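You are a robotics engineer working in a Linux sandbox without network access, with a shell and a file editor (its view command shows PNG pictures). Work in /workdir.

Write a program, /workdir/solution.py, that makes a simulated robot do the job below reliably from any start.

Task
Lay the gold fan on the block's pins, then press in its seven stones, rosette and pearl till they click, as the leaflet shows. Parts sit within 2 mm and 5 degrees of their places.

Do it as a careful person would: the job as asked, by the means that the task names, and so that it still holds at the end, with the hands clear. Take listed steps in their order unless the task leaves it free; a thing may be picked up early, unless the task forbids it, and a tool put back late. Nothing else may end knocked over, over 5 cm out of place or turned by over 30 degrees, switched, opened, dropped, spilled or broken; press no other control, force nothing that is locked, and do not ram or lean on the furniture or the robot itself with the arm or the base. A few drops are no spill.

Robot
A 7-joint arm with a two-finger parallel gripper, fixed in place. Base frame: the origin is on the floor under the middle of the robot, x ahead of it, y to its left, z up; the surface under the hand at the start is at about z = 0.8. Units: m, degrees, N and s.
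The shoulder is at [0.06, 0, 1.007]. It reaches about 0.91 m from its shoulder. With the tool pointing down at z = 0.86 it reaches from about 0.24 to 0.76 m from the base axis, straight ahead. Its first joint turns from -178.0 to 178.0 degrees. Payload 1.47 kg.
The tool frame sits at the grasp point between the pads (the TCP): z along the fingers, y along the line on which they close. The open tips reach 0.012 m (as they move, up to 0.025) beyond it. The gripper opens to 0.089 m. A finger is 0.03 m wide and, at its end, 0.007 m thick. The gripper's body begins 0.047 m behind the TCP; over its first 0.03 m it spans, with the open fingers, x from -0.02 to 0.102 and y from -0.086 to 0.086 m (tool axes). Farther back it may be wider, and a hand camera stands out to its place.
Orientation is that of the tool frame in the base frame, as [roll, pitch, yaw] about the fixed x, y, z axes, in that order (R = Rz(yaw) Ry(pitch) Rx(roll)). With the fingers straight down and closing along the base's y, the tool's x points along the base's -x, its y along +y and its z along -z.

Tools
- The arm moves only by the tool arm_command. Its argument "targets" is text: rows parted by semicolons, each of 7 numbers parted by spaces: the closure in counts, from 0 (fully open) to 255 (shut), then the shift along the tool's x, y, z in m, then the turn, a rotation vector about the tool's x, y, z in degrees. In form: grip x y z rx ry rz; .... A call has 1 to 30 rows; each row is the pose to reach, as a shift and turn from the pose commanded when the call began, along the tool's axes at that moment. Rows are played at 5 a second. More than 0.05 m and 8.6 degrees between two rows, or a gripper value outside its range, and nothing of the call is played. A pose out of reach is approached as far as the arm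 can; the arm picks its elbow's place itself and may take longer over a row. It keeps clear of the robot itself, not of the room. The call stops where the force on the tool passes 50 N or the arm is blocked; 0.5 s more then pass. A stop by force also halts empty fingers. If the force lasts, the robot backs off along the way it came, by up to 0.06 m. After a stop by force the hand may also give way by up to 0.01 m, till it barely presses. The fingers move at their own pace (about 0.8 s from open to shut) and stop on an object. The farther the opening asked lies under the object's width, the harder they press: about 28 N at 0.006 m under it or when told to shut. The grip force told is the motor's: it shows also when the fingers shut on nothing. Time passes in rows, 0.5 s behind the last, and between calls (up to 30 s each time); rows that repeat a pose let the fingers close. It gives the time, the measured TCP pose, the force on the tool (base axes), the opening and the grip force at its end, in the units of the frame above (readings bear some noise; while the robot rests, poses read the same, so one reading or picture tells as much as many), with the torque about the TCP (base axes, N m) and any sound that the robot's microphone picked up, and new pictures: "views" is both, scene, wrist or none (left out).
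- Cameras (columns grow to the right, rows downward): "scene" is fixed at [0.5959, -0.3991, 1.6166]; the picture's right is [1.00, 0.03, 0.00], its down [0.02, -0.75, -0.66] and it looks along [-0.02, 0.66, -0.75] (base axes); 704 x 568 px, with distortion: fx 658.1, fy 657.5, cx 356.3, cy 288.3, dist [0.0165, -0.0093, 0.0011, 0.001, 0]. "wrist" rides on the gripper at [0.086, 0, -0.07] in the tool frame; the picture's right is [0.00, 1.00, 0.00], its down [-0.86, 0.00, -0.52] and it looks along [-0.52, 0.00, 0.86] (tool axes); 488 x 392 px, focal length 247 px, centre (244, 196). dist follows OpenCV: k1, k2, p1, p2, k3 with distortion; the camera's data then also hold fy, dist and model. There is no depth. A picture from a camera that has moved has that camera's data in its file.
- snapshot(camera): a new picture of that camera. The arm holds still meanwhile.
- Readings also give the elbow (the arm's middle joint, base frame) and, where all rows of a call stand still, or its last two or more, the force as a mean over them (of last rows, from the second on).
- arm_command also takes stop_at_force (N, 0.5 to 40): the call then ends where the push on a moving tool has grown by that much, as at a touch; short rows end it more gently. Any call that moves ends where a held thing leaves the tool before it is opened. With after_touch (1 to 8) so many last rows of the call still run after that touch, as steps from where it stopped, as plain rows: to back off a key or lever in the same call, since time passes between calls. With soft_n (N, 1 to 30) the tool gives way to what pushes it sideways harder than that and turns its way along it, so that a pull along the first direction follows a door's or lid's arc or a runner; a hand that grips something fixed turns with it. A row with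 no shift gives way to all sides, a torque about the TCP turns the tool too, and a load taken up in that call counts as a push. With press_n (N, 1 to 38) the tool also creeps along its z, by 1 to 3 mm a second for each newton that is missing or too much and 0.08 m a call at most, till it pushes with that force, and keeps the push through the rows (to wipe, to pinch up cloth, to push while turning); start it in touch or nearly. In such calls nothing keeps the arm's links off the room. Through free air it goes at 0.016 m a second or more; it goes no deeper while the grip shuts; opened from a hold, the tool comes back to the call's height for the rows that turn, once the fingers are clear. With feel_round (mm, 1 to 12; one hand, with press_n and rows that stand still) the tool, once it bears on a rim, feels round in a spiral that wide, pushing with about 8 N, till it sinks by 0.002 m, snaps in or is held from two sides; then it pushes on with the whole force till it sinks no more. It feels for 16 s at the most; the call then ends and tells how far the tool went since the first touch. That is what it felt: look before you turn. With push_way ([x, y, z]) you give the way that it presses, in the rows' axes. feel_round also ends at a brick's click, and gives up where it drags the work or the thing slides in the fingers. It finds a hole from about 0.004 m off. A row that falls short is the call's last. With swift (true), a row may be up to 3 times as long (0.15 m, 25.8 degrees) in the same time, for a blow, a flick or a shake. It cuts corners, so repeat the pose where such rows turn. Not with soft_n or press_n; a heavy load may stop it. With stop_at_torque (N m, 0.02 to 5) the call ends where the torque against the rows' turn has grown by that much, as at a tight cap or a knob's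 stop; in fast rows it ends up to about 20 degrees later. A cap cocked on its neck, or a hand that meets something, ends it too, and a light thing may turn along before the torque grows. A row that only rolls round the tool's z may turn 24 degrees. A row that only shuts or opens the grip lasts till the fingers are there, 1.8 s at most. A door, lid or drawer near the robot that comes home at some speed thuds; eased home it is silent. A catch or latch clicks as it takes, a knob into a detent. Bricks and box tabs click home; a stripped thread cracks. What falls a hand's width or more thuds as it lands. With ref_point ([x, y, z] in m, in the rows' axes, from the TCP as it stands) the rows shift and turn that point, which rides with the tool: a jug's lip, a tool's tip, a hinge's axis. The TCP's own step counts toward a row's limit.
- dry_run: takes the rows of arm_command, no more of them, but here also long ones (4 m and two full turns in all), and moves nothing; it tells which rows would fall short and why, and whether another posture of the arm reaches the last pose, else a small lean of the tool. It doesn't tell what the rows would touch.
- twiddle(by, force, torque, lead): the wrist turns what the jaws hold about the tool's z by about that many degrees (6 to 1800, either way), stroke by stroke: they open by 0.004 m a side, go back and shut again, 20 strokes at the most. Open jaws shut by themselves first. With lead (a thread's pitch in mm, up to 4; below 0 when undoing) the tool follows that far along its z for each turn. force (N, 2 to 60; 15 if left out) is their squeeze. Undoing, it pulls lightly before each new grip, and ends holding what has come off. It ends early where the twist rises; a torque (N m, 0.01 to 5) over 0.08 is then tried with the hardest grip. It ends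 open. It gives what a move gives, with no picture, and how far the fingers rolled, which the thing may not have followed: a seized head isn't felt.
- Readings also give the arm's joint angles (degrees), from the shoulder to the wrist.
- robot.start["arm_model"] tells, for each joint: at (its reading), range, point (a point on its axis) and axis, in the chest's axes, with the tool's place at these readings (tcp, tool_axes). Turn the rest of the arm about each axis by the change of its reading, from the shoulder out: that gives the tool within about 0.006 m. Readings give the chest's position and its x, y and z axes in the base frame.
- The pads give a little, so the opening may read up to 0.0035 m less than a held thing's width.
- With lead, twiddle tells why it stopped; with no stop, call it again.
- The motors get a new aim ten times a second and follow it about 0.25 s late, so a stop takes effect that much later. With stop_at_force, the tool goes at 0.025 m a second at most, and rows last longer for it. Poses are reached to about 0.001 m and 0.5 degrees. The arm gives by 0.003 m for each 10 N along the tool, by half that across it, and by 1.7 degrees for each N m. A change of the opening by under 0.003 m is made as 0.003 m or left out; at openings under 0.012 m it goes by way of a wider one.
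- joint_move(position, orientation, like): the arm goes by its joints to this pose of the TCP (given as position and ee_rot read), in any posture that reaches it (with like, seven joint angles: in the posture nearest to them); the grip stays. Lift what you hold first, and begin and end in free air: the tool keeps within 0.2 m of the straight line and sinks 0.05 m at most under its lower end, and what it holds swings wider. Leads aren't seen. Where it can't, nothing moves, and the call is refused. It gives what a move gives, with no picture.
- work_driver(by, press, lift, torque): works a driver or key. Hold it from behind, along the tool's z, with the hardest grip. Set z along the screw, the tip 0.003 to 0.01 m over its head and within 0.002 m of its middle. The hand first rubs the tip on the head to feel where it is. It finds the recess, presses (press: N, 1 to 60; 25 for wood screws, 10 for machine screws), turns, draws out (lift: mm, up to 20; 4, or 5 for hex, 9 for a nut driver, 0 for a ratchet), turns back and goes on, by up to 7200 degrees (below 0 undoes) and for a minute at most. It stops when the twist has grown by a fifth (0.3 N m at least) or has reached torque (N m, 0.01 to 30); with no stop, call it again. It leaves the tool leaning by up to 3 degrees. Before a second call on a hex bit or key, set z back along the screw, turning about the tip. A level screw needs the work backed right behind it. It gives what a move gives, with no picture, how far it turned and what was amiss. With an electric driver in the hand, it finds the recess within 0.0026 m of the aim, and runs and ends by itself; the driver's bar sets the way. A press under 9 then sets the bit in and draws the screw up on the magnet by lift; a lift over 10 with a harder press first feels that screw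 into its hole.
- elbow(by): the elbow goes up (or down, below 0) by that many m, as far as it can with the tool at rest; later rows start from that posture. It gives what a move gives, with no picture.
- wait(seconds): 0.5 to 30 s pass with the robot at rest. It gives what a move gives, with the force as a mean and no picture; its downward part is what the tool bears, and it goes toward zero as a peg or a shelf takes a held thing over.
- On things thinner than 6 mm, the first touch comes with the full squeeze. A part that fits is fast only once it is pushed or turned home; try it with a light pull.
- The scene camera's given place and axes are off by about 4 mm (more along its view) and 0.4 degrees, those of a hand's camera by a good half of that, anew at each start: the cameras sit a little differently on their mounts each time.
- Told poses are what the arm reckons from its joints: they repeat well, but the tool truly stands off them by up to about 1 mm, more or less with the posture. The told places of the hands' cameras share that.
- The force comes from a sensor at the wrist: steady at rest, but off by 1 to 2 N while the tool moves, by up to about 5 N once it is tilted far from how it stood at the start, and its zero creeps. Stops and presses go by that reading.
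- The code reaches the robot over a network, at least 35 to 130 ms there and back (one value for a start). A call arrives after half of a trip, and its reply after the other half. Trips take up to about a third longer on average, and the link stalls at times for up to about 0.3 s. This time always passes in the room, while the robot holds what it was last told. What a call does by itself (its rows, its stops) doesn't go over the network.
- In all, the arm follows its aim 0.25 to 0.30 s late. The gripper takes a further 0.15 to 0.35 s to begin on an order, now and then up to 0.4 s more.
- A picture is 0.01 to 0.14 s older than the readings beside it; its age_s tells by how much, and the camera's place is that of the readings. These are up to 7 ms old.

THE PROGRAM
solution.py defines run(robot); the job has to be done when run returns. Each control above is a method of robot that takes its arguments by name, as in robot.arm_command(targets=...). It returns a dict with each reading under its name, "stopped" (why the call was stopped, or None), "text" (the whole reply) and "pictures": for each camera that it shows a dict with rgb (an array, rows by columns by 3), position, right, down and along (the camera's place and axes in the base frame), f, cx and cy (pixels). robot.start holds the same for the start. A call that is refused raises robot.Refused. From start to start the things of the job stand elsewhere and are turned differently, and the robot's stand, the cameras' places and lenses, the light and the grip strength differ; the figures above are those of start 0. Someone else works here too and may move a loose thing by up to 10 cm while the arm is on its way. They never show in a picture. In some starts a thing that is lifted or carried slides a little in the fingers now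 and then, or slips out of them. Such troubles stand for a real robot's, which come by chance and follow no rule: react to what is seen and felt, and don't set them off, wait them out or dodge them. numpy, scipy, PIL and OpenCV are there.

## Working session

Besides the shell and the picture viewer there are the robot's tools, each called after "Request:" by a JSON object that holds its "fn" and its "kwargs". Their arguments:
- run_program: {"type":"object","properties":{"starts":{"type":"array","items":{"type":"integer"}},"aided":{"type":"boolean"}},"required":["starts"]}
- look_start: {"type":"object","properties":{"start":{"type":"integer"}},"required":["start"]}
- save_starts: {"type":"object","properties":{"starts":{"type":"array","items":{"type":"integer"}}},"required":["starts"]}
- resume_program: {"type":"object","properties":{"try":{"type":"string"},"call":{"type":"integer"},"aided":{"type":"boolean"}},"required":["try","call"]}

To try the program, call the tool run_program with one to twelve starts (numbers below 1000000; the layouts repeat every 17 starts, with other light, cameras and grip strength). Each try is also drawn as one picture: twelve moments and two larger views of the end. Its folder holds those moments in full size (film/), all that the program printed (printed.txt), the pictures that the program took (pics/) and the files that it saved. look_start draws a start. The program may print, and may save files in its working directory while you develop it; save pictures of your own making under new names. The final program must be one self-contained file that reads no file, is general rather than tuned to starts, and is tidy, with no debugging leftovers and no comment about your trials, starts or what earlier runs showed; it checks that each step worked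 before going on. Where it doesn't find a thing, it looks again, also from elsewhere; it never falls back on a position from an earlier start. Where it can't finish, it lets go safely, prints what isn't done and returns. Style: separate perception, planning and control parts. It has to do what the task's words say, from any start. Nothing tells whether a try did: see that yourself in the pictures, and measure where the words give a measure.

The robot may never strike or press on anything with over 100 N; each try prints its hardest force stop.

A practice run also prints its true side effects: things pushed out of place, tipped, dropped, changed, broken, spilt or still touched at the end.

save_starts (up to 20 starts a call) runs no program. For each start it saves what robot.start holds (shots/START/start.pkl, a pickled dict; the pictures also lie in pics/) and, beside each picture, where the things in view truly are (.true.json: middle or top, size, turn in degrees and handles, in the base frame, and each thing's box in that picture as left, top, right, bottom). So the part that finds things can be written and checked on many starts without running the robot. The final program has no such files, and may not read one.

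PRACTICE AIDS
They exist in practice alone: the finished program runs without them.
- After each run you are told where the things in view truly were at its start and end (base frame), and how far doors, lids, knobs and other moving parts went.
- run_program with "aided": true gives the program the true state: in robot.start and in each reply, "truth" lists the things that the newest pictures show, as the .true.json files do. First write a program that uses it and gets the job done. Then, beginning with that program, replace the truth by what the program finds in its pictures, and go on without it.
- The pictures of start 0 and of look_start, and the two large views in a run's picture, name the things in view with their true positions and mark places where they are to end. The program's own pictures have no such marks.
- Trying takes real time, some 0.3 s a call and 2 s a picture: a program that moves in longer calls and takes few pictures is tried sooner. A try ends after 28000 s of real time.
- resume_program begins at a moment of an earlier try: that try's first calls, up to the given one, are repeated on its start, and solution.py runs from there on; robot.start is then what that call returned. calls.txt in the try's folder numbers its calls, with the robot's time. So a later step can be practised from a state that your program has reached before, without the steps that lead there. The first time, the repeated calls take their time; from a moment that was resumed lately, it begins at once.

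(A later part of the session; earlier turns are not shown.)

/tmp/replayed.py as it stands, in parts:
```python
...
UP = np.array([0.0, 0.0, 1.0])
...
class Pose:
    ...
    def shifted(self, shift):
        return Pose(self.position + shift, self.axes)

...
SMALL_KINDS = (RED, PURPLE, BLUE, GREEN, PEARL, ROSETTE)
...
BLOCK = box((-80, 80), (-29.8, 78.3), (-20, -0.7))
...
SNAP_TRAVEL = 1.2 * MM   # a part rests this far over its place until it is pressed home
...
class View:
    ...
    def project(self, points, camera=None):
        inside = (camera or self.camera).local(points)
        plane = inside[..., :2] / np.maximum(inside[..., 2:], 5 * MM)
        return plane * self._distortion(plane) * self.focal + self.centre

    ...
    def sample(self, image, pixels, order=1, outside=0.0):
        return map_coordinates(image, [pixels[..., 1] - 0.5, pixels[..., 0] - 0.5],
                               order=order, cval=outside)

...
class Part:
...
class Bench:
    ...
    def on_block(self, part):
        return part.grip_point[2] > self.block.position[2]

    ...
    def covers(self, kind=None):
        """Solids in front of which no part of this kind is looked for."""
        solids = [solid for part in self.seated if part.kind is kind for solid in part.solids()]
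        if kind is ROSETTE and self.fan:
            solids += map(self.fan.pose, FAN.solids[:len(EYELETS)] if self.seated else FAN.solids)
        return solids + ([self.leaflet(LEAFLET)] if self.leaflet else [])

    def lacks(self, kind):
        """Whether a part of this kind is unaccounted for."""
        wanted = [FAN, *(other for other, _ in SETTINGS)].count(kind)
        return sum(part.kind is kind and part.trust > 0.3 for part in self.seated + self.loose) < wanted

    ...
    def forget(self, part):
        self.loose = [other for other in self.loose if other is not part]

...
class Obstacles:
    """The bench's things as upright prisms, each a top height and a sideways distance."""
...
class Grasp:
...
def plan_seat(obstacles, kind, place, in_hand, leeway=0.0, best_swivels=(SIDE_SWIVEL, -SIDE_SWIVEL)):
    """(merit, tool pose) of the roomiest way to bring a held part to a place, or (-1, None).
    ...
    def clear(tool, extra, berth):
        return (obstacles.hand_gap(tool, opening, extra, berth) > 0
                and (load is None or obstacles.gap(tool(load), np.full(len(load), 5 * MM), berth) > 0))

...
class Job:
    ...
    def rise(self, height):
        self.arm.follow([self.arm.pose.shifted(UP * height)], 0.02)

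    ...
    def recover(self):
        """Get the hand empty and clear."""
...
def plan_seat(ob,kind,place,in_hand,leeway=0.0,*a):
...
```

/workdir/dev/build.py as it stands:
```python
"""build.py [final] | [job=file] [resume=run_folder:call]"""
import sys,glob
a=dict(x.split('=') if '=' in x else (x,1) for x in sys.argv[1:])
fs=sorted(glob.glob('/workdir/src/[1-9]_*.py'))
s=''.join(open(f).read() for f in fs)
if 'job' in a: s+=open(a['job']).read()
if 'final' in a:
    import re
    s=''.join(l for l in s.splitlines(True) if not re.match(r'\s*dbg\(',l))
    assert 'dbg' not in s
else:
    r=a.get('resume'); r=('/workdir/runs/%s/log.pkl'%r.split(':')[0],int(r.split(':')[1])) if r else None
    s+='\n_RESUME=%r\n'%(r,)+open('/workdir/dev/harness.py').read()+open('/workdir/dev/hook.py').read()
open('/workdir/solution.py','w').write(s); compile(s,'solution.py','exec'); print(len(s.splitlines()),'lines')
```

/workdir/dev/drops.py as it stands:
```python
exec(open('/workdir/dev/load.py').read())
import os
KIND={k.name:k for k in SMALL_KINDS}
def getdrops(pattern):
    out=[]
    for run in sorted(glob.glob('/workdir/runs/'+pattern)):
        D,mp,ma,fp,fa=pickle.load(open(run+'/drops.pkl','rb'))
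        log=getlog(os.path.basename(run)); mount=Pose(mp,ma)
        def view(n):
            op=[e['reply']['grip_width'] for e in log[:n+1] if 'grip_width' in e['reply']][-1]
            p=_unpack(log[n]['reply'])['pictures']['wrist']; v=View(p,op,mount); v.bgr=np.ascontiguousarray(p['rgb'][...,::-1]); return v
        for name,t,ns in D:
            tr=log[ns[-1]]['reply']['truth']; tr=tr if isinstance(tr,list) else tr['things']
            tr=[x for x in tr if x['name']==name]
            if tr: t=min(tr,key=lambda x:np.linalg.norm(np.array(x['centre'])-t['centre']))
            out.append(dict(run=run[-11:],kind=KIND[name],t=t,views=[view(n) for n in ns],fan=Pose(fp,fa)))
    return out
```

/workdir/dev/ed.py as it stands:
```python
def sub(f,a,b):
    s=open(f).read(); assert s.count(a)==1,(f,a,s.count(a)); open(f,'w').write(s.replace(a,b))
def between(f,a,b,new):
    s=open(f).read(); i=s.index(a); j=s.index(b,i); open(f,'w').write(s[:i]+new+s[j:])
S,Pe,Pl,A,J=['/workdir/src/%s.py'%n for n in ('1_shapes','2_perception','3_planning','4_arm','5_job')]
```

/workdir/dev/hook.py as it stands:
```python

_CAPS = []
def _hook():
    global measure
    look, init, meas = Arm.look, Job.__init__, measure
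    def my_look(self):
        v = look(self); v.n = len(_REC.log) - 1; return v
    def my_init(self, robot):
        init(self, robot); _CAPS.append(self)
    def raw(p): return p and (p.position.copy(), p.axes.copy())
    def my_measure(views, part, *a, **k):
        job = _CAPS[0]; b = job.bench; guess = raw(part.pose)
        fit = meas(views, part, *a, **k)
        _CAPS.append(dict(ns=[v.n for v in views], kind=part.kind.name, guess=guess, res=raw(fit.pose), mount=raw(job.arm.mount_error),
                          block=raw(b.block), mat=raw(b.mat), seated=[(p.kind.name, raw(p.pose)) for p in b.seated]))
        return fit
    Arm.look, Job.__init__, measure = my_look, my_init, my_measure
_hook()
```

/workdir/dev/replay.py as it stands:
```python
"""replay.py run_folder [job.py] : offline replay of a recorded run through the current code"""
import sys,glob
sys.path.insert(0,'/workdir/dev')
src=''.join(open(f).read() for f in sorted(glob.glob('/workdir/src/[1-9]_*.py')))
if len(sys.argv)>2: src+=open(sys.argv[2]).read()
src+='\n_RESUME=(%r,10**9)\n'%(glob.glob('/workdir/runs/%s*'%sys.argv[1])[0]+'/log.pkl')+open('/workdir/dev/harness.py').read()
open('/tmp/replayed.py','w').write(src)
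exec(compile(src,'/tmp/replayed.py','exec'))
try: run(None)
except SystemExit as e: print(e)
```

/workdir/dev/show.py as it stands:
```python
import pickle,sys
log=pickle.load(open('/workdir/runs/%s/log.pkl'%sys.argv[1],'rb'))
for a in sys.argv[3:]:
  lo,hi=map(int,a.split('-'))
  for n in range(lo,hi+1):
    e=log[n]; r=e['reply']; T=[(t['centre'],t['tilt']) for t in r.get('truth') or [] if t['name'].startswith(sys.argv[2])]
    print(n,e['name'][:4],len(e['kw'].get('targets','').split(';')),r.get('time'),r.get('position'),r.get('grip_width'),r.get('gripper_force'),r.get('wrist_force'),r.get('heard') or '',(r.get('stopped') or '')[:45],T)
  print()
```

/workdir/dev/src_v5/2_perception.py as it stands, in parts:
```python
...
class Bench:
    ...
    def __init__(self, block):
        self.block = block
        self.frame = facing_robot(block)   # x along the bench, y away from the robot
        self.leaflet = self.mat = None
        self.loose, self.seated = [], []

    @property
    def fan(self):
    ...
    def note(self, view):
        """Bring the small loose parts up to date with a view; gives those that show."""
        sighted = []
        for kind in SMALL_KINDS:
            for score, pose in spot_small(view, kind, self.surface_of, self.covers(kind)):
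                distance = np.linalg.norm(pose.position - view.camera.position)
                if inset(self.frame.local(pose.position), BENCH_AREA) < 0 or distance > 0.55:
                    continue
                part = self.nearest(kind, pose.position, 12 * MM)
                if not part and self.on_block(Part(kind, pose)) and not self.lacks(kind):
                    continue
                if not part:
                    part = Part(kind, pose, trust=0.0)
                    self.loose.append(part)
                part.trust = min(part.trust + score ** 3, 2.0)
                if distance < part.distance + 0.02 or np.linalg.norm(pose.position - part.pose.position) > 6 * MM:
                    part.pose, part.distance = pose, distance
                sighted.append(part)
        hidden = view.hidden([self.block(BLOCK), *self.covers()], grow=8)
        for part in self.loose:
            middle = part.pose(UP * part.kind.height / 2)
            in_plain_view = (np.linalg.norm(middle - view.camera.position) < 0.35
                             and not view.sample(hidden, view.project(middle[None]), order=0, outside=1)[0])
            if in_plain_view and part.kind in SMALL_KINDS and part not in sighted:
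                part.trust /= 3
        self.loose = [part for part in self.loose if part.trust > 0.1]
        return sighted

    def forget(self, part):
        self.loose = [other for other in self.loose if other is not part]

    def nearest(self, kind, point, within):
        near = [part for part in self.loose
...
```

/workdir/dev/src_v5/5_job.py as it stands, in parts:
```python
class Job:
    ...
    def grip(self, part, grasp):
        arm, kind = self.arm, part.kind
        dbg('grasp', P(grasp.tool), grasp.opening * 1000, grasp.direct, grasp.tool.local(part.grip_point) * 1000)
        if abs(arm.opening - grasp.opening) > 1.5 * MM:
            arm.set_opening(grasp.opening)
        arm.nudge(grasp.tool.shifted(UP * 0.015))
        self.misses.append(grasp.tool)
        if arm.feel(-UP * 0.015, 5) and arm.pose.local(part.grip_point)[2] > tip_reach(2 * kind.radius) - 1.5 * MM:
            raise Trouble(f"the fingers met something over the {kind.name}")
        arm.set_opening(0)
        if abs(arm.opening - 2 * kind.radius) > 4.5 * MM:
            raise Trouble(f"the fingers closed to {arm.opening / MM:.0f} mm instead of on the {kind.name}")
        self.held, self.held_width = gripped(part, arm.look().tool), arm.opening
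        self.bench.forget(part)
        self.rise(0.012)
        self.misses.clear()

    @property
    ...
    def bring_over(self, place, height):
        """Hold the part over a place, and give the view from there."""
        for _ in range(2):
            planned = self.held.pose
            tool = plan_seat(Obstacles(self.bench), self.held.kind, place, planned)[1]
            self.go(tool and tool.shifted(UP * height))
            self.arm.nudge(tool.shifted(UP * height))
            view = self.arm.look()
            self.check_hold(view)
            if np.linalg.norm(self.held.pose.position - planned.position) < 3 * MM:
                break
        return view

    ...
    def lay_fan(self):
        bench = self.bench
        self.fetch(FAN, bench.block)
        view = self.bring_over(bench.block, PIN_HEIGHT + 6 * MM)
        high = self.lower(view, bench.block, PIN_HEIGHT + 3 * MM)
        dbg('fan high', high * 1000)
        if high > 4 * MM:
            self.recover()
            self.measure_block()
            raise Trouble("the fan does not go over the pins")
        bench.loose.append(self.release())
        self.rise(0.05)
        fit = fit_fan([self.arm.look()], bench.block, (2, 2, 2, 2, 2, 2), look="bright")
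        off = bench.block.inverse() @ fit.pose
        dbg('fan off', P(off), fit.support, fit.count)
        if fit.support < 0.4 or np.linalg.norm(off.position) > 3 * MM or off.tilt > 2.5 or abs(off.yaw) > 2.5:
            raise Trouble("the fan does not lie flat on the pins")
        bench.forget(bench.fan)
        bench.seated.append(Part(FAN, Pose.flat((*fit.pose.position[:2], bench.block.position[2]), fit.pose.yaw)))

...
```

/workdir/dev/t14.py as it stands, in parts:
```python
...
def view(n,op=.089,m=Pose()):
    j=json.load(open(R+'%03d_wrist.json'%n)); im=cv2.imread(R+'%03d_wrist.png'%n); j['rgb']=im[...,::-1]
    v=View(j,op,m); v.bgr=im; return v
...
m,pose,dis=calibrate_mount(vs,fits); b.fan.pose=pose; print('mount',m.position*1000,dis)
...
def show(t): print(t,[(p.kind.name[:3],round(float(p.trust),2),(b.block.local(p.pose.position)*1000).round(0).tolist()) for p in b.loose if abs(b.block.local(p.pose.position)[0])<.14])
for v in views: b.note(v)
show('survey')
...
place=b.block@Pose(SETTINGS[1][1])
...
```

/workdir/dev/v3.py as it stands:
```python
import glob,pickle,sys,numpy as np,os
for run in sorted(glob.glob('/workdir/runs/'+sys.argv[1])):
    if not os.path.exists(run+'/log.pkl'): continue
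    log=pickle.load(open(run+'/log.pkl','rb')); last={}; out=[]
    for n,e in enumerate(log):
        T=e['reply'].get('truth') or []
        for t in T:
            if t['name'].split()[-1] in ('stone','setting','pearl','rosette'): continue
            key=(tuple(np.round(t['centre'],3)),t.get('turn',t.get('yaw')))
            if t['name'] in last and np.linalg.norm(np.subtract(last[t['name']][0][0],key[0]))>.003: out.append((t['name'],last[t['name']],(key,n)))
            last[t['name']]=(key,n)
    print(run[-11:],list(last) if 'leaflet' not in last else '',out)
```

View /workdir/z.png

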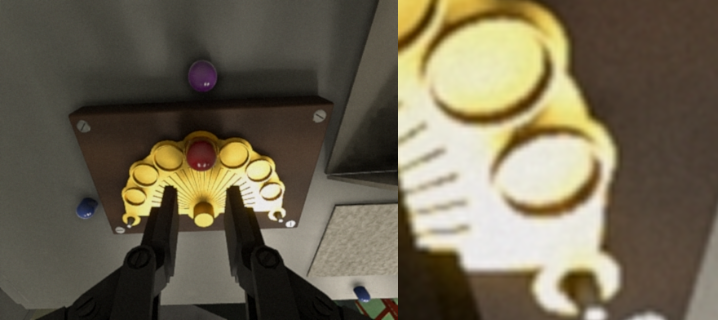

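```bash
cd /workdir && export OMP_NUM_THREADS=1 && python3 - <<'E'
exec(open('dev/ed.py').read())
sub(Pe,'''        self.loose, self.seated = [], []
''','''        self.loose, self.seated = [], []
        self.handled = set()   # the kinds that the hand has held; only those can have fallen on the block
''')
sub(Pe,'''                if not part and self.on_block(Part(kind, pose)) and not self.lacks(kind):
''','''                if not part and self.on_block(Part(kind, pose)) and not (kind in self.handled and self.lacks(kind)):
''')
between(Pe,'''        hidden = view.hidden([self.block(BLOCK), *self.covers()], grow=8)''','''    def forget(self, part):''','''        for part in self.loose:
            if part.kind in SMALL_KINDS and part not in sighted and self.in_plain_view(part, view):
                part.trust /= 3
        self.loose = [part for part in self.loose if part.trust > 0.1]
        return sighted

    def in_plain_view(self, part, view):
        middle = part.pose(UP * part.kind.height / 2)
        hidden = view.hidden(self.covers(part.kind) + ([] if self.on_block(part) else [self.block(BLOCK)]), grow=8)
        return (np.linalg.norm(middle - view.camera.position) < 0.35
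                and not view.sample(hidden, view.project(middle[None]), order=0, outside=1)[0])

''')
sub(J,'''        self.bench.forget(part)
        self.rise(0.012)
''','''        self.bench.forget(part)
        self.bench.handled.add(kind)
        self.rise(0.012)
''')
sub(J,'''        """Hold the part over a place, and give the view from there."""
        for _ in range(2):
            planned = self.held.pose
            tool = plan_seat(Obstacles(self.bench), self.held.kind, place, planned)[1]
''','''        """Hold the part over a place, and give the view from there.

        It is enough if the fingers have room until the part rests; it can then be pushed home from above.
        """
        obstacles, kind = Obstacles(self.bench), self.held.kind
        for _ in range(2):
            planned = self.held.pose
            tool = (plan_seat(obstacles, kind, place, planned)[1]
                    or plan_seat(obstacles, kind, place.shifted(UP * SNAP_TRAVEL), planned)[1])
''')
sub(J,'''                    self.recover()
                step()
''','''                    self.recover()
                if tries in (3, 6) and self.bench:   # what is known of the loose parts may be wrong
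                    self.bench.loose.clear()
                step()
''')
E
sed -i 's/^out=\[\]$/out=[]/; s/b.seated=\[Part(KIND\[a\],Pose(\*p)) for a,p in c\[.seated.\]\]/&; b.handled={k}/' dev/caps.py
python3 dev/t14.py | tail -12 | cut -c1-170
sed 's/^for v in views: b.note(v)/b.handled=set(SMALL_KINDS)\n&/' dev/t14.py > /tmp/t14b.py; python3 /tmp/t14b.py | sed -n 7,10p | cut -c1-170; python3 dev/replay.py 033_start70 | tail -3 | cut -c1-150
```

```text
126 [('pur', 2.0, [4.0, 92.0, -20.0]), ('blu', 2.0, [-102.0, -12.0, -20.0]), ('pur', 2.0, [-130.0, 51.0, -20.0])]
128 [('pur', 2.0, [4.0, 92.0, -20.0]), ('blu', 2.0, [-102.0, -12.0, -20.0]), ('pur', 2.0, [-130.0, 51.0, -20.0])]
[366.5  465.14 800.     0.     0.  ] True
0 [np.float64(0.2), np.float64(0.2), -1000.0, -1000.0]
5 [np.float64(3.8), np.float64(3.7), -1000.0, -1000.0]
-5 [np.float64(2.4), np.float64(2.6), np.float64(3.8), -1000.0]
8 [5.9, np.float64(1.5), -1000.0, -1000.0]
-8 [np.float64(3.8), np.float64(4.9), np.float64(5.5), 5.8]
10 [5.9, np.float64(1.7), -1000.0, -1000.0]
-10 [np.float64(3.9), np.float64(5.2), 5.8, 5.8]
12 [5.9, np.float64(2.1), -1000.0, -1000.0]
-12 [np.float64(2.0), 5.8, 5.8, 5.8]
69 [('pur', 2.0, [4.0, 92.0, -20.0]), ('blu', 1.37, [-103.0, -12.0, -20.0]), ('ros', 0.66, [47.0, 27.0, 4.0])]
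72 [('pur', 2.0, [4.0, 92.0, -20.0]), ('blu', 1.37, [-103.0, -12.0, -20.0]), ('ros', 0.66, [47.0, 27.0, 4.0])]
89 [('pur', 2.0, [4.0, 92.0, -20.0]), ('blu', 2.0, [-101.0, -12.0, -20.0]), ('ros', 0.66, [47.0, 27.0, 4.0]), ('pur', 0.76, [-129.0, 51.0, -20.0])]
92 [('pur', 2.0, [4.0, 92.0, -20.0]), ('blu', 2.0, [-101.0, -12.0, -20.0]), ('ros', 0.66, [47.0, 27.0, 4.0]), ('pur', 1.62, [-129.0, 51.0, -20.0])]
[221] trouble the arm fell short
[222] spot [517.79 291.78 831.52  30.   176.  ] -2.51 0.11 0.15
replay diverged at 223: arm_command vs snapshot
```

```bash
cd /workdir && rm -rf dev/src_v6 && cp -r src dev/src_v6 && python3 dev/build.py
```

```text
1893 lines
```

Request:
{"fn": "run_program", "kwargs": {"starts": [182,199,200,201,202,203,204,205,206,207,208,209], "aided": true}}

```text
start 182: the program ran to its end; ended at 467 s after 230 calls; force stops 0; side effects: none; picture: runs/035_start182/film.png
truly, at the start (base frame, m): fan setting middle [0.266, 0.232, 0.807], turned -174.0 degrees; green stone middle [0.515, -0.001, 0.807], turned 6.0 degrees; blue stone middle [0.341, 0.401, 0.807], turned 40.0 degrees; purple stone middle [0.582, -0.042, 0.808], turned 1.0 degrees; red stone middle [0.53, 0.137, 0.811], turned 93.0 degrees; purple stone middle [0.489, 0.4, 0.808], turned 175.0 degrees; blue stone middle [0.437, 0.076, 0.807], turned -102.0 degrees; green stone middle [0.653, -0.004, 0.807], turned -62.0 degrees; rosette middle [0.71, -0.024, 0.806], turned 132.0 degrees; pearl middle [0.692, 0.018, 0.807], turned -167.0 degrees; leaflet middle [0.719, 0.197, 0.933], turned -44.0 degrees
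truly, at the end (base frame, m): fan setting middle [0.438, 0.354, 0.827], turned -45.0 degrees; green stone middle [0.467, 0.313, 0.83], turned 90.0 degrees; blue stone middle [0.472, 0.334, 0.83], turned -143.0 degrees; purple stone middle [0.439, 0.385, 0.831], turned -25.0 degrees; red stone middle [0.457, 0.373, 0.831], turned -163.0 degrees; purple stone middle [0.469, 0.355, 0.831], turned -164.0 degrees; blue stone middle [0.418, 0.388, 0.83], turned -122.0 degrees; green stone middle [0.397, 0.383, 0.83], turned -42.0 degrees; rosette middle [0.421, 0.336, 0.834], turned -103.0 degrees; pearl middle [0.421, 0.336, 0.844], turned -38.0 degrees; leaflet middle [0.719, 0.197, 0.933], turned -44.0 degrees; clamp nut middle [0.17, 0.643, 0.877], turned -45.0 degrees; pouring funnel middle [0.103, 0.6, 0.893], turned -45.0 degrees
truly, parts that move: left low cupboard door turns from 0 (shut) to 108 (open) degrees: 0 at the start, 0 to 0 on the way, 0 at the end; right low cupboard door turns from 0 (shut) to 108 (open) degrees: 0 at the start, 0 to 0 on the way, 0 at the end
Done: the fan lies on its pins and all nine parts are pressed home.

start 199: the program ran to its end; ended at 460 s after 229 calls; force stops 0; side effects: none; picture: runs/035_start199/film.png
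truly, at the start (base frame, m): fan setting middle [0.266, 0.232, 0.807], turned -174.0 degrees; green stone middle [0.515, -0.001, 0.807], turned 6.0 degrees; blue stone middle [0.341, 0.401, 0.807], turned 40.0 degrees; purple stone middle [0.582, -0.042, 0.808], turned 1.0 degrees; red stone middle [0.53, 0.137, 0.811], turned 93.0 degrees; purple stone middle [0.489, 0.4, 0.808], turned 175.0 degrees; blue stone middle [0.437, 0.076, 0.807], turned -102.0 degrees; green stone middle [0.653, -0.004, 0.807], turned -62.0 degrees; rosette middle [0.71, -0.024, 0.806], turned 132.0 degrees; pearl middle [0.692, 0.018, 0.807], turned -167.0 degrees; leaflet middle [0.719, 0.197, 0.933], turned -44.0 degrees
truly, at the end (base frame, m): fan setting middle [0.438, 0.353, 0.827], turned -45.0 degrees; green stone middle [0.467, 0.313, 0.83], turned 88.0 degrees; blue stone middle [0.473, 0.334, 0.83], turned 126.0 degrees; purple stone middle [0.439, 0.385, 0.831], turned 154.0 degrees; red stone middle [0.457, 0.373, 0.831], turned -163.0 degrees; purple stone middle [0.469, 0.355, 0.831], turned -163.0 degrees; blue stone middle [0.418, 0.388, 0.83], turned -123.0 degrees; green stone middle [0.397, 0.383, 0.83], turned -42.0 degrees; rosette middle [0.421, 0.336, 0.834], turned -103.0 degrees; pearl middle [0.421, 0.336, 0.844], turned -38.0 degrees; leaflet middle [0.719, 0.197, 0.933], turned -44.0 degrees; clamp nut middle [0.17, 0.643, 0.877], turned -45.0 degrees; pouring funnel middle [0.103, 0.6, 0.893], turned -45.0 degrees
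truly, parts that move: left low cupboard door turns from 0 (shut) to 108 (open) degrees: 0 at the start, 0 to 0 on the way, 0 at the end; right low cupboard door turns from 0 (shut) to 108 (open) degrees: 0 at the start, 0 to 0 on the way, 0 at the end
Done: the fan lies on its pins and all nine parts are pressed home.

start 200: the program ran to its end; ended at 461 s after 228 calls; force stops 0; side effects: none; picture: runs/035_start200/film.png
truly, at the start (base frame, m): fan setting middle [0.341, 0.481, 0.807], turned 173.0 degrees; green stone middle [0.519, 0.316, 0.81], turned -95.0 degrees; blue stone middle [0.408, 0.302, 0.807], turned 157.0 degrees; purple stone middle [0.553, 0.286, 0.811], turned -14.0 degrees; red stone middle [0.698, 0.139, 0.808], turned -112.0 degrees; purple stone middle [0.632, 0.139, 0.808], turned 156.0 degrees; blue stone middle [0.657, 0.223, 0.807], turned 49.0 degrees; green stone middle [0.452, 0.367, 0.81], turned -113.0 degrees; rosette middle [0.522, 0.209, 0.806], turned -122.0 degrees; pearl middle [0.404, 0.36, 0.808], turned 176.0 degrees
truly, at the end (base frame, m): fan setting middle [0.438, 0.566, 0.827], turned -45.0 degrees; green stone middle [0.397, 0.595, 0.83], turned -105.0 degrees; blue stone middle [0.472, 0.546, 0.83], turned 64.0 degrees; purple stone middle [0.439, 0.597, 0.831], turned 102.0 degrees; red stone middle [0.457, 0.585, 0.831], turned -13.0 degrees; purple stone middle [0.469, 0.567, 0.831], turned -93.0 degrees; blue stone middle [0.418, 0.6, 0.83], turned 40.0 degrees; green stone middle [0.467, 0.525, 0.83], turned -99.0 degrees; rosette middle [0.421, 0.548, 0.834], turned -14.0 degrees; pearl middle [0.421, 0.548, 0.844], turned -96.0 degrees; leaflet middle [0.709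, 0.407, 0.933], turned -46.0 degrees
truly, parts that move: left low cupboard door turns from 0 (shut) to 108 (open) degrees: 0 at the start, 0 to 0 on the way, 0 at the end; right low cupboard door turns from 0 (shut) to 108 (open) degrees: 0 at the start, 0 to 0 on the way, 0 at the end
Done: the fan lies on its pins and all nine parts are pressed home.

start 201: the program ran to its end; ended at 414 s after 226 calls; force stops 0; side effects: none; picture: runs/035_start201/film.png
truly, at the start (base frame, m): fan setting middle [0.285, 0.336, 0.807], turned -155.0 degrees; green stone middle [0.518, 0.123, 0.81], turned -39.0 degrees; blue stone middle [0.744, -0.02, 0.807], turned -77.0 degrees; purple stone middle [0.658, -0.01, 0.808], turned 58.0 degrees; red stone middle [0.484, 0.047, 0.808], turned 89.0 degrees; purple stone middle [0.533, 0.007, 0.808], turned -159.0 degrees; blue stone middle [0.591, 0.042, 0.81], turned 26.0 degrees; green stone middle [0.374, 0.292, 0.807], turned 120.0 degrees; rosette middle [0.471, 0.229, 0.808], turned -1.0 degrees; pearl middle [0.582, -0.053, 0.807], turned -147.0 degrees; pouring funnel middle [0.103, 0.6, 0.893], turned -45.0 degrees; clamp nut middle [0.17, 0.643, 0.877], turned -45.0 degrees; mould table middle [-0.039, 0.583, 0.907], turned -45.0 degrees
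truly, at the end (base frame, m): fan setting middle [0.438, 0.353, 0.827], turned -45.0 degrees; green stone middle [0.397, 0.382, 0.83], turned -36.0 degrees; blue stone middle [0.418, 0.388, 0.83], turned 29.0 degrees; purple stone middle [0.44, 0.384, 0.831], turned 24.0 degrees; red stone middle [0.458, 0.373, 0.831], turned -166.0 degrees; purple stone middle [0.469, 0.354, 0.831], turned -37.0 degrees; blue stone middle [0.473, 0.333, 0.83], turned 118.0 degrees; green stone middle [0.467, 0.312, 0.83], turned 146.0 degrees; rosette middle [0.421, 0.336, 0.834], turned 136.0 degrees; pearl middle [0.421, 0.336, 0.844], turned 142.0 degrees; leaflet middle [0.724, 0.193, 0.933], turned -45.0 degrees; clamp nut middle [0.17, 0.643, 0.877], turned -45.0 degrees; pouring funnel middle [0.103, 0.6, 0.893], turned -45.0 degrees
truly, parts that move: left low cupboard door turns from 0 (shut) to 108 (open) degrees: 0 at the start, 0 to 0 on the way, 0 at the end; right low cupboard door turns from 0 (shut) to 108 (open) degrees: 0 at the start, 0 to 0 on the way, 0 at the end
Done: the fan lies on its pins and all nine parts are pressed home.

start 202: the program ran to its end; ended at 459 s after 224 calls; force stops 0; side effects: none; picture: runs/035_start202/film.png
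truly, at the start (base frame, m): fan setting middle [0.282, 0.428, 0.807], turned 126.0 degrees; green stone middle [0.59, 0.097, 0.807], turned 119.0 degrees; blue stone middle [0.365, 0.218, 0.807], turned 75.0 degrees; purple stone middle [0.638, 0.124, 0.808], turned -73.0 degrees; red stone middle [0.42, 0.324, 0.811], turned 58.0 degrees; purple stone middle [0.621, 0.179, 0.808], turned 2.0 degrees; blue stone middle [0.421, 0.174, 0.807], turned -34.0 degrees; green stone middle [0.509, 0.277, 0.81], turned -133.0 degrees; rosette middle [0.352, 0.338, 0.806], turned 57.0 degrees; pearl middle [0.469, 0.268, 0.81], turned 172.0 degrees; pouring funnel middle [0.032, 0.742, 0.893], turned -45.0 degrees; clamp nut middle [0.099, 0.785, 0.877], turned -45.0 degrees
truly, at the end (base frame, m): fan setting middle [0.367, 0.495, 0.827], turned -45.0 degrees; green stone middle [0.326, 0.524, 0.83], turned 133.0 degrees; blue stone middle [0.347, 0.53, 0.83], turned 24.0 degrees; purple stone middle [0.369, 0.526, 0.831], turned 74.0 degrees; red stone middle [0.387, 0.515, 0.831], turned 176.0 degrees; purple stone middle [0.398, 0.497, 0.831], turned 167.0 degrees; blue stone middle [0.402, 0.475, 0.83], turned -103.0 degrees; green stone middle [0.396, 0.454, 0.83], turned -62.0 degrees; rosette middle [0.35, 0.478, 0.834], turned -135.0 degrees; pearl middle [0.35, 0.478, 0.844], turned -70.0 degrees; leaflet middle [0.639, 0.351, 0.933], turned -46.0 degrees; clamp nut middle [0.099, 0.785, 0.877], turned -45.0 degrees; pouring funnel middle [0.032, 0.742, 0.893], turned -45.0 degrees
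truly, parts that move: left low cupboard door turns from 0 (shut) to 108 (open) degrees: 0 at the start, 0 to 0 on the way, 0 at the end; right low cupboard door turns from 0 (shut) to 108 (open) degrees: 0 at the start, 0 to 0 on the way, 0 at the end
Trouble: the blue stone is not where it was.
Done: the fan lies on its pins and all nine parts are pressed home.

start 203: the program ran to its end; ended at 420 s after 228 calls; force stops 0; side effects: none; picture: runs/035_start203/film.png
truly, at the start (base frame, m): fan setting middle [0.232, 0.404, 0.807], turned -17.0 degrees; green stone middle [0.48, 0.181, 0.81], turned 117.0 degrees; blue stone middle [0.433, 0.12, 0.809], turned -7.0 degrees; purple stone middle [0.62, 0.012, 0.808], turned -7.0 degrees; red stone middle [0.618, 0.072, 0.808], turned -57.0 degrees; purple stone middle [0.375, 0.294, 0.808], turned 18.0 degrees; blue stone middle [0.527, 0.08, 0.81], turned 142.0 degrees; green stone middle [0.468, 0.253, 0.81], turned -137.0 degrees; rosette middle [0.427, 0.201, 0.809], turned -117.0 degrees; pearl middle [0.426, 0.264, 0.81], turned 83.0 degrees
truly, at the end (base frame, m): fan setting middle [0.367, 0.424, 0.827], turned -45.0 degrees; green stone middle [0.326, 0.453, 0.83], turned 115.0 degrees; blue stone middle [0.402, 0.404, 0.83], turned 39.0 degrees; purple stone middle [0.368, 0.455, 0.831], turned -41.0 degrees; red stone middle [0.386, 0.444, 0.831], turned 78.0 degrees; purple stone middle [0.398, 0.425, 0.831], turned 74.0 degrees; blue stone middle [0.347, 0.459, 0.83], turned 122.0 degrees; green stone middle [0.396, 0.383, 0.83], turned -50.0 degrees; rosette middle [0.35, 0.407, 0.834], turned -13.0 degrees; pearl middle [0.35, 0.407, 0.844], turned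 -148.0 degrees; leaflet middle [0.653, 0.264, 0.933], turned -45.0 degrees
truly, parts that move: left low cupboard door turns from 0 (shut) to 108 (open) degrees: 0 at the start, 0 to 0 on the way, 0 at the end; right low cupboard door turns from 0 (shut) to 108 (open) degrees: 0 at the start, 0 to 0 on the way, 0 at the end
Done: the fan lies on its pins and all nine parts are pressed home.

start 204: the program ran to its end; ended at 438 s after 232 calls; force stops 0; side effects: none; picture: runs/035_start204/film.png
truly, at the start (base frame, m): fan setting middle [0.453, 0.337, 0.807], turned 142.0 degrees; green stone middle [0.533, 0.274, 0.807], turned 145.0 degrees; blue stone middle [0.71, 0.008, 0.809], turned 30.0 degrees; purple stone middle [0.526, 0.164, 0.808], turned 24.0 degrees; red stone middle [0.547, 0.24, 0.808], turned 131.0 degrees; purple stone middle [0.668, 0.07, 0.811], turned 106.0 degrees; blue stone middle [0.702, 0.145, 0.81], turned 46.0 degrees; green stone middle [0.734, -0.03, 0.807], turned -108.0 degrees; rosette middle [0.727, 0.081, 0.809], turned 105.0 degrees; pearl middle [0.663, 0.16, 0.81], turned -28.0 degrees
truly, at the end (base frame, m): fan setting middle [0.543, 0.388, 0.827], turned -45.0 degrees; green stone middle [0.573, 0.348, 0.83], turned 180.0 degrees; blue stone middle [0.523, 0.423, 0.83], turned 19.0 degrees; purple stone middle [0.575, 0.39, 0.831], turned 130.0 degrees; red stone middle [0.563, 0.408, 0.831], turned 163.0 degrees; purple stone middle [0.545, 0.42, 0.831], turned -112.0 degrees; blue stone middle [0.578, 0.368, 0.83], turned 138.0 degrees; green stone middle [0.503, 0.417, 0.83], turned -86.0 degrees; rosette middle [0.526, 0.371, 0.834], turned -134.0 degrees; pearl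 middle [0.526, 0.371, 0.844], turned -61.0 degrees; leaflet middle [0.83, 0.229, 0.933], turned -45.0 degrees; clamp nut middle [0.276, 0.679, 0.877], turned -45.0 degrees; pouring funnel middle [0.209, 0.636, 0.893], turned -45.0 degrees
truly, parts that move: left low cupboard door turns from 0 (shut) to 108 (open) degrees: 0 at the start, 0 to 0 on the way, 0 at the end; right low cupboard door turns from 0 (shut) to 108 (open) degrees: 0 at the start, 0 to 0 on the way, 0 at the end
Done: the fan lies on its pins and all nine parts are pressed home.

start 205: the program ran to its end; ended at 444 s after 239 calls; force stops 0; side effects: none; picture: runs/035_start205/film.png
truly, at the start (base frame, m): fan setting middle [0.431, 0.565, 0.807], turned -23.0 degrees; green stone middle [0.695, 0.033, 0.807], turned -55.0 degrees; blue stone middle [0.434, 0.338, 0.807], turned 33.0 degrees; purple stone middle [0.695, 0.22, 0.811], turned -36.0 degrees; red stone middle [0.746, 0.056, 0.808], turned -33.0 degrees; purple stone middle [0.681, 0.269, 0.808], turned 4.0 degrees; blue stone middle [0.527, 0.354, 0.807], turned 8.0 degrees; green stone middle [0.624, 0.294, 0.81], turned 49.0 degrees; rosette middle [0.81, 0.069, 0.806], turned -60.0 degrees; pearl middle [0.607, 0.26, 0.81], turned 68.0 degrees; pouring funnel middle [0.209, 0.706, 0.893], turned -45.0 degrees; mould table middle [0.067, 0.689, 0.907], turned -45.0 degrees; clamp nut middle [0.276, 0.749, 0.877], turned -45.0 degrees
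truly, at the end (base frame, m): fan setting middle [0.544, 0.46, 0.827], turned -45.0 degrees; green stone middle [0.503, 0.489, 0.83], turned -34.0 degrees; blue stone middle [0.524, 0.494, 0.83], turned -19.0 degrees; purple stone middle [0.546, 0.491, 0.831], turned -57.0 degrees; red stone middle [0.564, 0.479, 0.831], turned 71.0 degrees; purple stone middle [0.575, 0.461, 0.831], turned 40.0 degrees; blue stone middle [0.579, 0.44, 0.83], turned 71.0 degrees; green stone middle [0.573, 0.419, 0.83], turned -170.0 degrees; rosette middle [0.527, 0.443, 0.834], turned -13.0 degrees; pearl middle [0.527, 0.443, 0.844], turned 18.0 degrees; leaflet middle [0.83, 0.299, 0.933], turned -45.0 degrees; clamp nut middle [0.276, 0.749, 0.877], turned -45.0 degrees; pouring funnel middle [0.209, 0.706, 0.893], turned -45.0 degrees
truly, parts that move: left low cupboard door turns from 0 (shut) to 108 (open) degrees: 0 at the start, 0 to 0 on the way, 0 at the end; right low cupboard door turns from 0 (shut) to 108 (open) degrees: 0 at the start, 0 to 0 on the way, 0 at the end
Done: the fan lies on its pins and all nine parts are pressed home.

start 206: the program ran to its end; ended at 428 s after 211 calls; force stops 0; side effects: none; picture: runs/035_start206/film.png
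truly, at the start (base frame, m): fan setting middle [0.327, 0.51, 0.807], turned 89.0 degrees; green stone middle [0.535, 0.322, 0.81], turned -71.0 degrees; blue stone middle [0.555, 0.352, 0.81], turned 131.0 degrees; purple stone middle [0.683, 0.1, 0.808], turned -78.0 degrees; red stone middle [0.742, 0.094, 0.808], turned 73.0 degrees; purple stone middle [0.539, 0.181, 0.808], turned 141.0 degrees; blue stone middle [0.713, 0.135, 0.807], turned -43.0 degrees; green stone middle [0.444, 0.418, 0.807], turned 149.0 degrees; rosette middle [0.39, 0.369, 0.806], turned 140.0 degrees; pearl middle [0.509, 0.249, 0.807], turned 124.0 degrees; pouring funnel middle [0.138, 0.777, 0.893], turned -45.0 degrees
truly, at the end (base frame, m): fan setting middle [0.473, 0.529, 0.827], turned -45.0 degrees; green stone middle [0.432, 0.559, 0.83], turned -86.0 degrees; blue stone middle [0.508, 0.509, 0.83], turned -9.0 degrees; purple stone middle [0.474, 0.561, 0.831], turned 57.0 degrees; red stone middle [0.492, 0.549, 0.831], turned 172.0 degrees; purple stone middle [0.504, 0.531, 0.831], turned -114.0 degrees; blue stone middle [0.453, 0.564, 0.83], turned -63.0 degrees; green stone middle [0.502, 0.489, 0.83], turned 166.0 degrees; rosette middle [0.456, 0.512, 0.834], turned -134.0 degrees; pearl middle [0.456, 0.512, 0.844], turned -158.0 degrees; leaflet middle [0.746, 0.371, 0.933], turned -47.0 degrees; clamp nut middle [0.205, 0.82, 0.877], turned -45.0 degrees; pouring funnel middle [0.138, 0.777, 0.893], turned -45.0 degrees
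truly, parts that move: left low cupboard door turns from 0 (shut) to 108 (open) degrees: 0 at the start, 0 to 0 on the way, 0 at the end; right low cupboard door turns from 0 (shut) to 108 (open) degrees: 0 at the start, 0 to 0 on the way, 0 at the end
Done: the fan lies on its pins and all nine parts are pressed home.

start 207: the program ran to its end; ended at 401 s after 209 calls; force stops 0; side effects: none; picture: runs/035_start207/film.png
truly, at the start (base frame, m): fan setting middle [0.347, 0.493, 0.807], turned 100.0 degrees; green stone middle [0.45, 0.301, 0.807], turned -149.0 degrees; blue stone middle [0.779, 0.104, 0.807], turned 2.0 degrees; purple stone middle [0.577, 0.268, 0.811], turned 162.0 degrees; red stone middle [0.669, 0.219, 0.811], turned 32.0 degrees; purple stone middle [0.515, 0.367, 0.808], turned 5.0 degrees; blue stone middle [0.485, 0.393, 0.807], turned 127.0 degrees; green stone middle [0.404, 0.397, 0.807], turned -50.0 degrees; rosette middle [0.561, 0.321, 0.809], turned -84.0 degrees; pearl middle [0.542, 0.193, 0.807], turned 116.0 degrees; pouring funnel middle [0.173, 0.742, 0.893], turned -45.0 degrees; mould table middle [0.032, 0.725, 0.907], turned -45.0 degrees; clamp nut middle [0.241, 0.785, 0.877], turned -45.0 degrees
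truly, at the end (base frame, m): fan setting middle [0.508, 0.494, 0.827], turned -45.0 degrees; green stone middle [0.467, 0.524, 0.83], turned -162.0 degrees; blue stone middle [0.488, 0.529, 0.83], turned 154.0 degrees; purple stone middle [0.51, 0.526, 0.831], turned -81.0 degrees; red stone middle [0.528, 0.514, 0.831], turned 149.0 degrees; purple stone middle [0.539, 0.496, 0.831], turned 39.0 degrees; blue stone middle [0.543, 0.474, 0.83], turned 31.0 degrees; green stone middle [0.537, 0.454, 0.83], turned -33.0 degrees; rosette middle [0.491, 0.477, 0.834], turned 45.0 degrees; pearl middle [0.491, 0.477, 0.844], turned -165.0 degrees; leaflet middle [0.787, 0.339, 0.933], turned -46.0 degrees; clamp nut middle [0.241, 0.785, 0.877], turned -45.0 degrees; pouring funnel middle [0.173, 0.742, 0.893], turned -45.0 degrees
truly, parts that move: left low cupboard door turns from 0 (shut) to 108 (open) degrees: 0 at the start, 0 to 0 on the way, 0 at the end; right low cupboard door turns from 0 (shut) to 108 (open) degrees: 0 at the start, 0 to 0 on the way, 0 at the end
Done: the fan lies on its pins and all nine parts are pressed home.

start 208: the program ran to its end; ended at 448 s after 229 calls; force stops 0; side effects: none; picture: runs/035_start208/film.png
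truly, at the start (base frame, m): fan setting middle [0.354, 0.511, 0.807], turned -51.0 degrees; green stone middle [0.588, 0.361, 0.807], turned -162.0 degrees; blue stone middle [0.493, 0.422, 0.807], turned 131.0 degrees; purple stone middle [0.528, 0.392, 0.811], turned -87.0 degrees; red stone middle [0.414, 0.351, 0.808], turned -105.0 degrees; purple stone middle [0.576, 0.288, 0.811], turned 138.0 degrees; blue stone middle [0.317, 0.411, 0.807], turned 125.0 degrees; green stone middle [0.5, 0.224, 0.807], turned 129.0 degrees; rosette middle [0.554, 0.184, 0.806], turned 93.0 degrees; pearl middle [0.724, 0.219, 0.807], turned 163.0 degrees; leaflet middle [0.759, 0.37, 0.933], turned -45.0 degrees
truly, at the end (base frame, m): fan setting middle [0.474, 0.53, 0.827], turned -45.0 degrees; green stone middle [0.503, 0.489, 0.83], turned -4.0 degrees; blue stone middle [0.509, 0.51, 0.83], turned 168.0 degrees; purple stone middle [0.505, 0.531, 0.831], turned -54.0 degrees; red stone middle [0.494, 0.55, 0.831], turned -24.0 degrees; purple stone middle [0.475, 0.561, 0.831], turned 74.0 degrees; blue stone middle [0.454, 0.565, 0.83], turned 59.0 degrees; green stone middle [0.433, 0.559, 0.83], turned 123.0 degrees; rosette middle [0.457, 0.513, 0.834], turned 46.0 degrees; pearl middle [0.457, 0.513, 0.844], turned -39.0 degrees; leaflet middle [0.759, 0.37, 0.933], turned -45.0 degrees
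truly, parts that move: left low cupboard door turns from 0 (shut) to 108 (open) degrees: 0 at the start, 0 to 0 on the way, 0 at the end; right low cupboard door turns from 0 (shut) to 108 (open) degrees: 0 at the start, 0 to 0 on the way, 0 at the end
Done: the fan lies on its pins and all nine parts are pressed home.

start 209: the program ran to its end; ended at 502 s after 263 calls; force stops 0; side effects: none; picture: runs/035_start209/film.png
truly, at the start (base frame, m): fan setting middle [0.338, 0.485, 0.807], turned 104.0 degrees; green stone middle [0.583, 0.253, 0.81], turned -117.0 degrees; blue stone middle [0.737, 0.117, 0.81], turned 52.0 degrees; purple stone middle [0.483, 0.41, 0.808], turned 59.0 degrees; red stone middle [0.578, 0.179, 0.808], turned -175.0 degrees; purple stone middle [0.812, 0.103, 0.808], turned -93.0 degrees; blue stone middle [0.447, 0.316, 0.807], turned -40.0 degrees; green stone middle [0.756, 0.027, 0.807], turned 150.0 degrees; rosette middle [0.635, 0.228, 0.809], turned -35.0 degrees; pearl middle [0.75, 0.203, 0.807], turned -165.0 degrees
truly, at the end (base frame, m): fan setting middle [0.544, 0.459, 0.827], turned -45.0 degrees; green stone middle [0.573, 0.418, 0.83], turned -68.0 degrees; blue stone middle [0.524, 0.493, 0.83], turned 34.0 degrees; purple stone middle [0.575, 0.46, 0.831], turned 136.0 degrees; red stone middle [0.563, 0.478, 0.831], turned -82.0 degrees; purple stone middle [0.545, 0.49, 0.831], turned -134.0 degrees; blue stone middle [0.578, 0.439, 0.83], turned 1.0 degrees; green stone middle [0.503, 0.488, 0.83], turned 171.0 degrees; rosette middle [0.526, 0.441, 0.834], turned 47.0 degrees; pearl middle [0.526, 0.441, 0.844], turned -143.0 degrees; leaflet middle [0.83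, 0.299, 0.933], turned -45.0 degrees; clamp nut middle [0.276, 0.749, 0.877], turned -45.0 degrees; pouring funnel middle [0.209, 0.706, 0.893], turned -45.0 degrees
truly, parts that move: left low cupboard door turns from 0 (shut) to 108 (open) degrees: 0 at the start, 0 to 0 on the way, 0 at the end; right low cupboard door turns from 0 (shut) to 108 (open) degrees: 0 at the start, 0 to 0 on the way, 0 at the end
Trouble: the purple stone does not go into its place.
Done: the fan lies on its pins and all nine parts are pressed home.
```

```bash
cd /workdir && python3 dev/v3.py '035_*' | grep -v '\[\]$'; grep -B7 -A10 "does not go" runs/035_start209/dbg.txt | cut -c1-140; n=$(grep "does not go" runs/035_start209/dbg.txt | sed 's/\[\([0-9]*\)\].*/\1/'); python3 dev/show.py 035_start209 purple $((n-10))-$((n+1)) | cut -c1-200
```

```text
[57] purple stone 1 [482.28 409.64 800.     0.     0.  ] 0.87 65 level 800.0
[59] purple stone 2 [482.33 409.58 800.     0.     0.  ] 0.69 96 level 800.0
[59] grasp [478.61 406.24 830.1   42.   180.  ] 29.0 True [ 5.  -0.  22.3]
[67] held [ 5.44  0.   30.41] -> [ 5.38  0.03 30.12] 0.31 0.69 24
[67] fan [-0.17 -0.16  0.11] 0.01 0.93 169
[69] high 3.37 [-0.7, -0.3, 1.7]
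[70] pressed [-0.22  0.16  4.27] 0 [-0.3, -0.3, 2.8] stopped in row 14: the force o
[70] trouble the purple stone does not go into its place
[71] spot [482.77 370.05 830.17  39.1  180.  ] -2.1 0.07 0.36
[74] joints [35.2, 26.4, 6.7, 104.8, -3.9, 48.9, 4.5]
[79] purple stone 1 [487.   373.75 800.     0.     0.  ] 0.85 64 level 800.0
[81] purple stone 2 [487.02 373.74 800.     0.     0.  ] 0.88 124 level 800.0
[81] grasp [483.3  370.39 830.1   42.   180.  ] 29.0 True [ 5.  -0.  22.3]
[89] held [ 4.61 -0.   30.55] -> [ 4.61 -0.02 30.59] 0.11 0.63 22
[89] fan [-0.4   0.05  0.1 ] 0.06 0.97 176
[91] high 0.32 [-0.3, 0.0, 1.0]
[92] pressed [0.38 0.24 0.13] 1 [-0.6, -0.6, 1.2] stopped in row 14: the force o
[98] purple stone 1 [811.51 103.22 800.     0.     0.  ] 0.91 67 level 800.0
60 arm_ 5 112.9 [0.479, 0.406, 0.8454] 0.0284 0.1 [-0.5, 0.2, 0.2]   [([0.483, 0.41, 0.808], 0), ([0.812, 0.103, 0.808], 0)]
61 arm_ 6 114.7 [0.4789, 0.4059, 0.8305] 0.0284 0.0 [-0.2, 0.2, 0.2]   [([0.483, 0.41, 0.808], 0), ([0.812, 0.103, 0.808], 0)]
62 arm_ 2 116.4 [0.4789, 0.4059, 0.8306] 0.0164 25.8 [-0.2, 0.1, 0.4]   [([0.483, 0.41, 0.808], 1), ([0.812, 0.103, 0.808], 0)]
63 snap 1 None None None None None   [([0.483, 0.41, 0.808], 1), ([0.812, 0.103, 0.808], 0)]
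64 arm_ 2 117.6 [0.4789, 0.4057, 0.8422] 0.0164 26.5 [-0.1, 0.0, 0.0]   [([0.483, 0.409, 0.82], 1), ([0.812, 0.103, 0.808], 0)]
65 arm_ 16 121.6 [0.5782, 0.4559, 0.87] 0.0164 25.7 [-0.2, 0.0, 0.1]   [([0.575, 0.461, 0.847], 1), ([0.812, 0.103, 0.808], 0)]
66 arm_ 5 123.2 [0.5779, 0.4558, 0.8694] 0.0164 26.0 [-0.3, 0.3, -0.1]   [([0.575, 0.46, 0.847], 0), ([0.812, 0.103, 0.808], 0)]
67 snap 1 None None None None None   [([0.575, 0.46, 0.847], 0), ([0.812, 0.103, 0.808], 0)]
68 arm_ 5 125.1 [0.5782, 0.4557, 0.8597] 0.0159 25.8 [-0.2, 0.2, 0.2]   [([0.575, 0.461, 0.835], 5), ([0.812, 0.103, 0.808], 0)]
69 arm_ 5 126.6 [0.5786, 0.4558, 0.8577] 0.0159 25.9 [-0.7, -0.3, 1.7]  stopped in row 4: the force on the tool chang [([0.575, 0.461, 0.832], 5), ([0.812, 0.103, 0.808], 0)]
70 arm_ 30 130.2 [0.5773, 0.4553, 0.8574] 0.0159 26.4 [-0.3, -0.3, 2.8]  stopped in row 14: the force on the tool chan [([0.575, 0.46, 0.832], 5), ([0.812, 0.103, 0.808], 0)]
71 arm_ 2 131.2 [0.5769, 0.456, 0.8678] 0.0159 26.1 [-0.1, 0.7, 0.0]   [([0.574, 0.461, 0.842], 4), ([0.812, 0.103, 0.808], 0)]
```

```bash
cd /workdir && python3 dev/build.py job=dev/job7.py
```

```text
1926 lines
```

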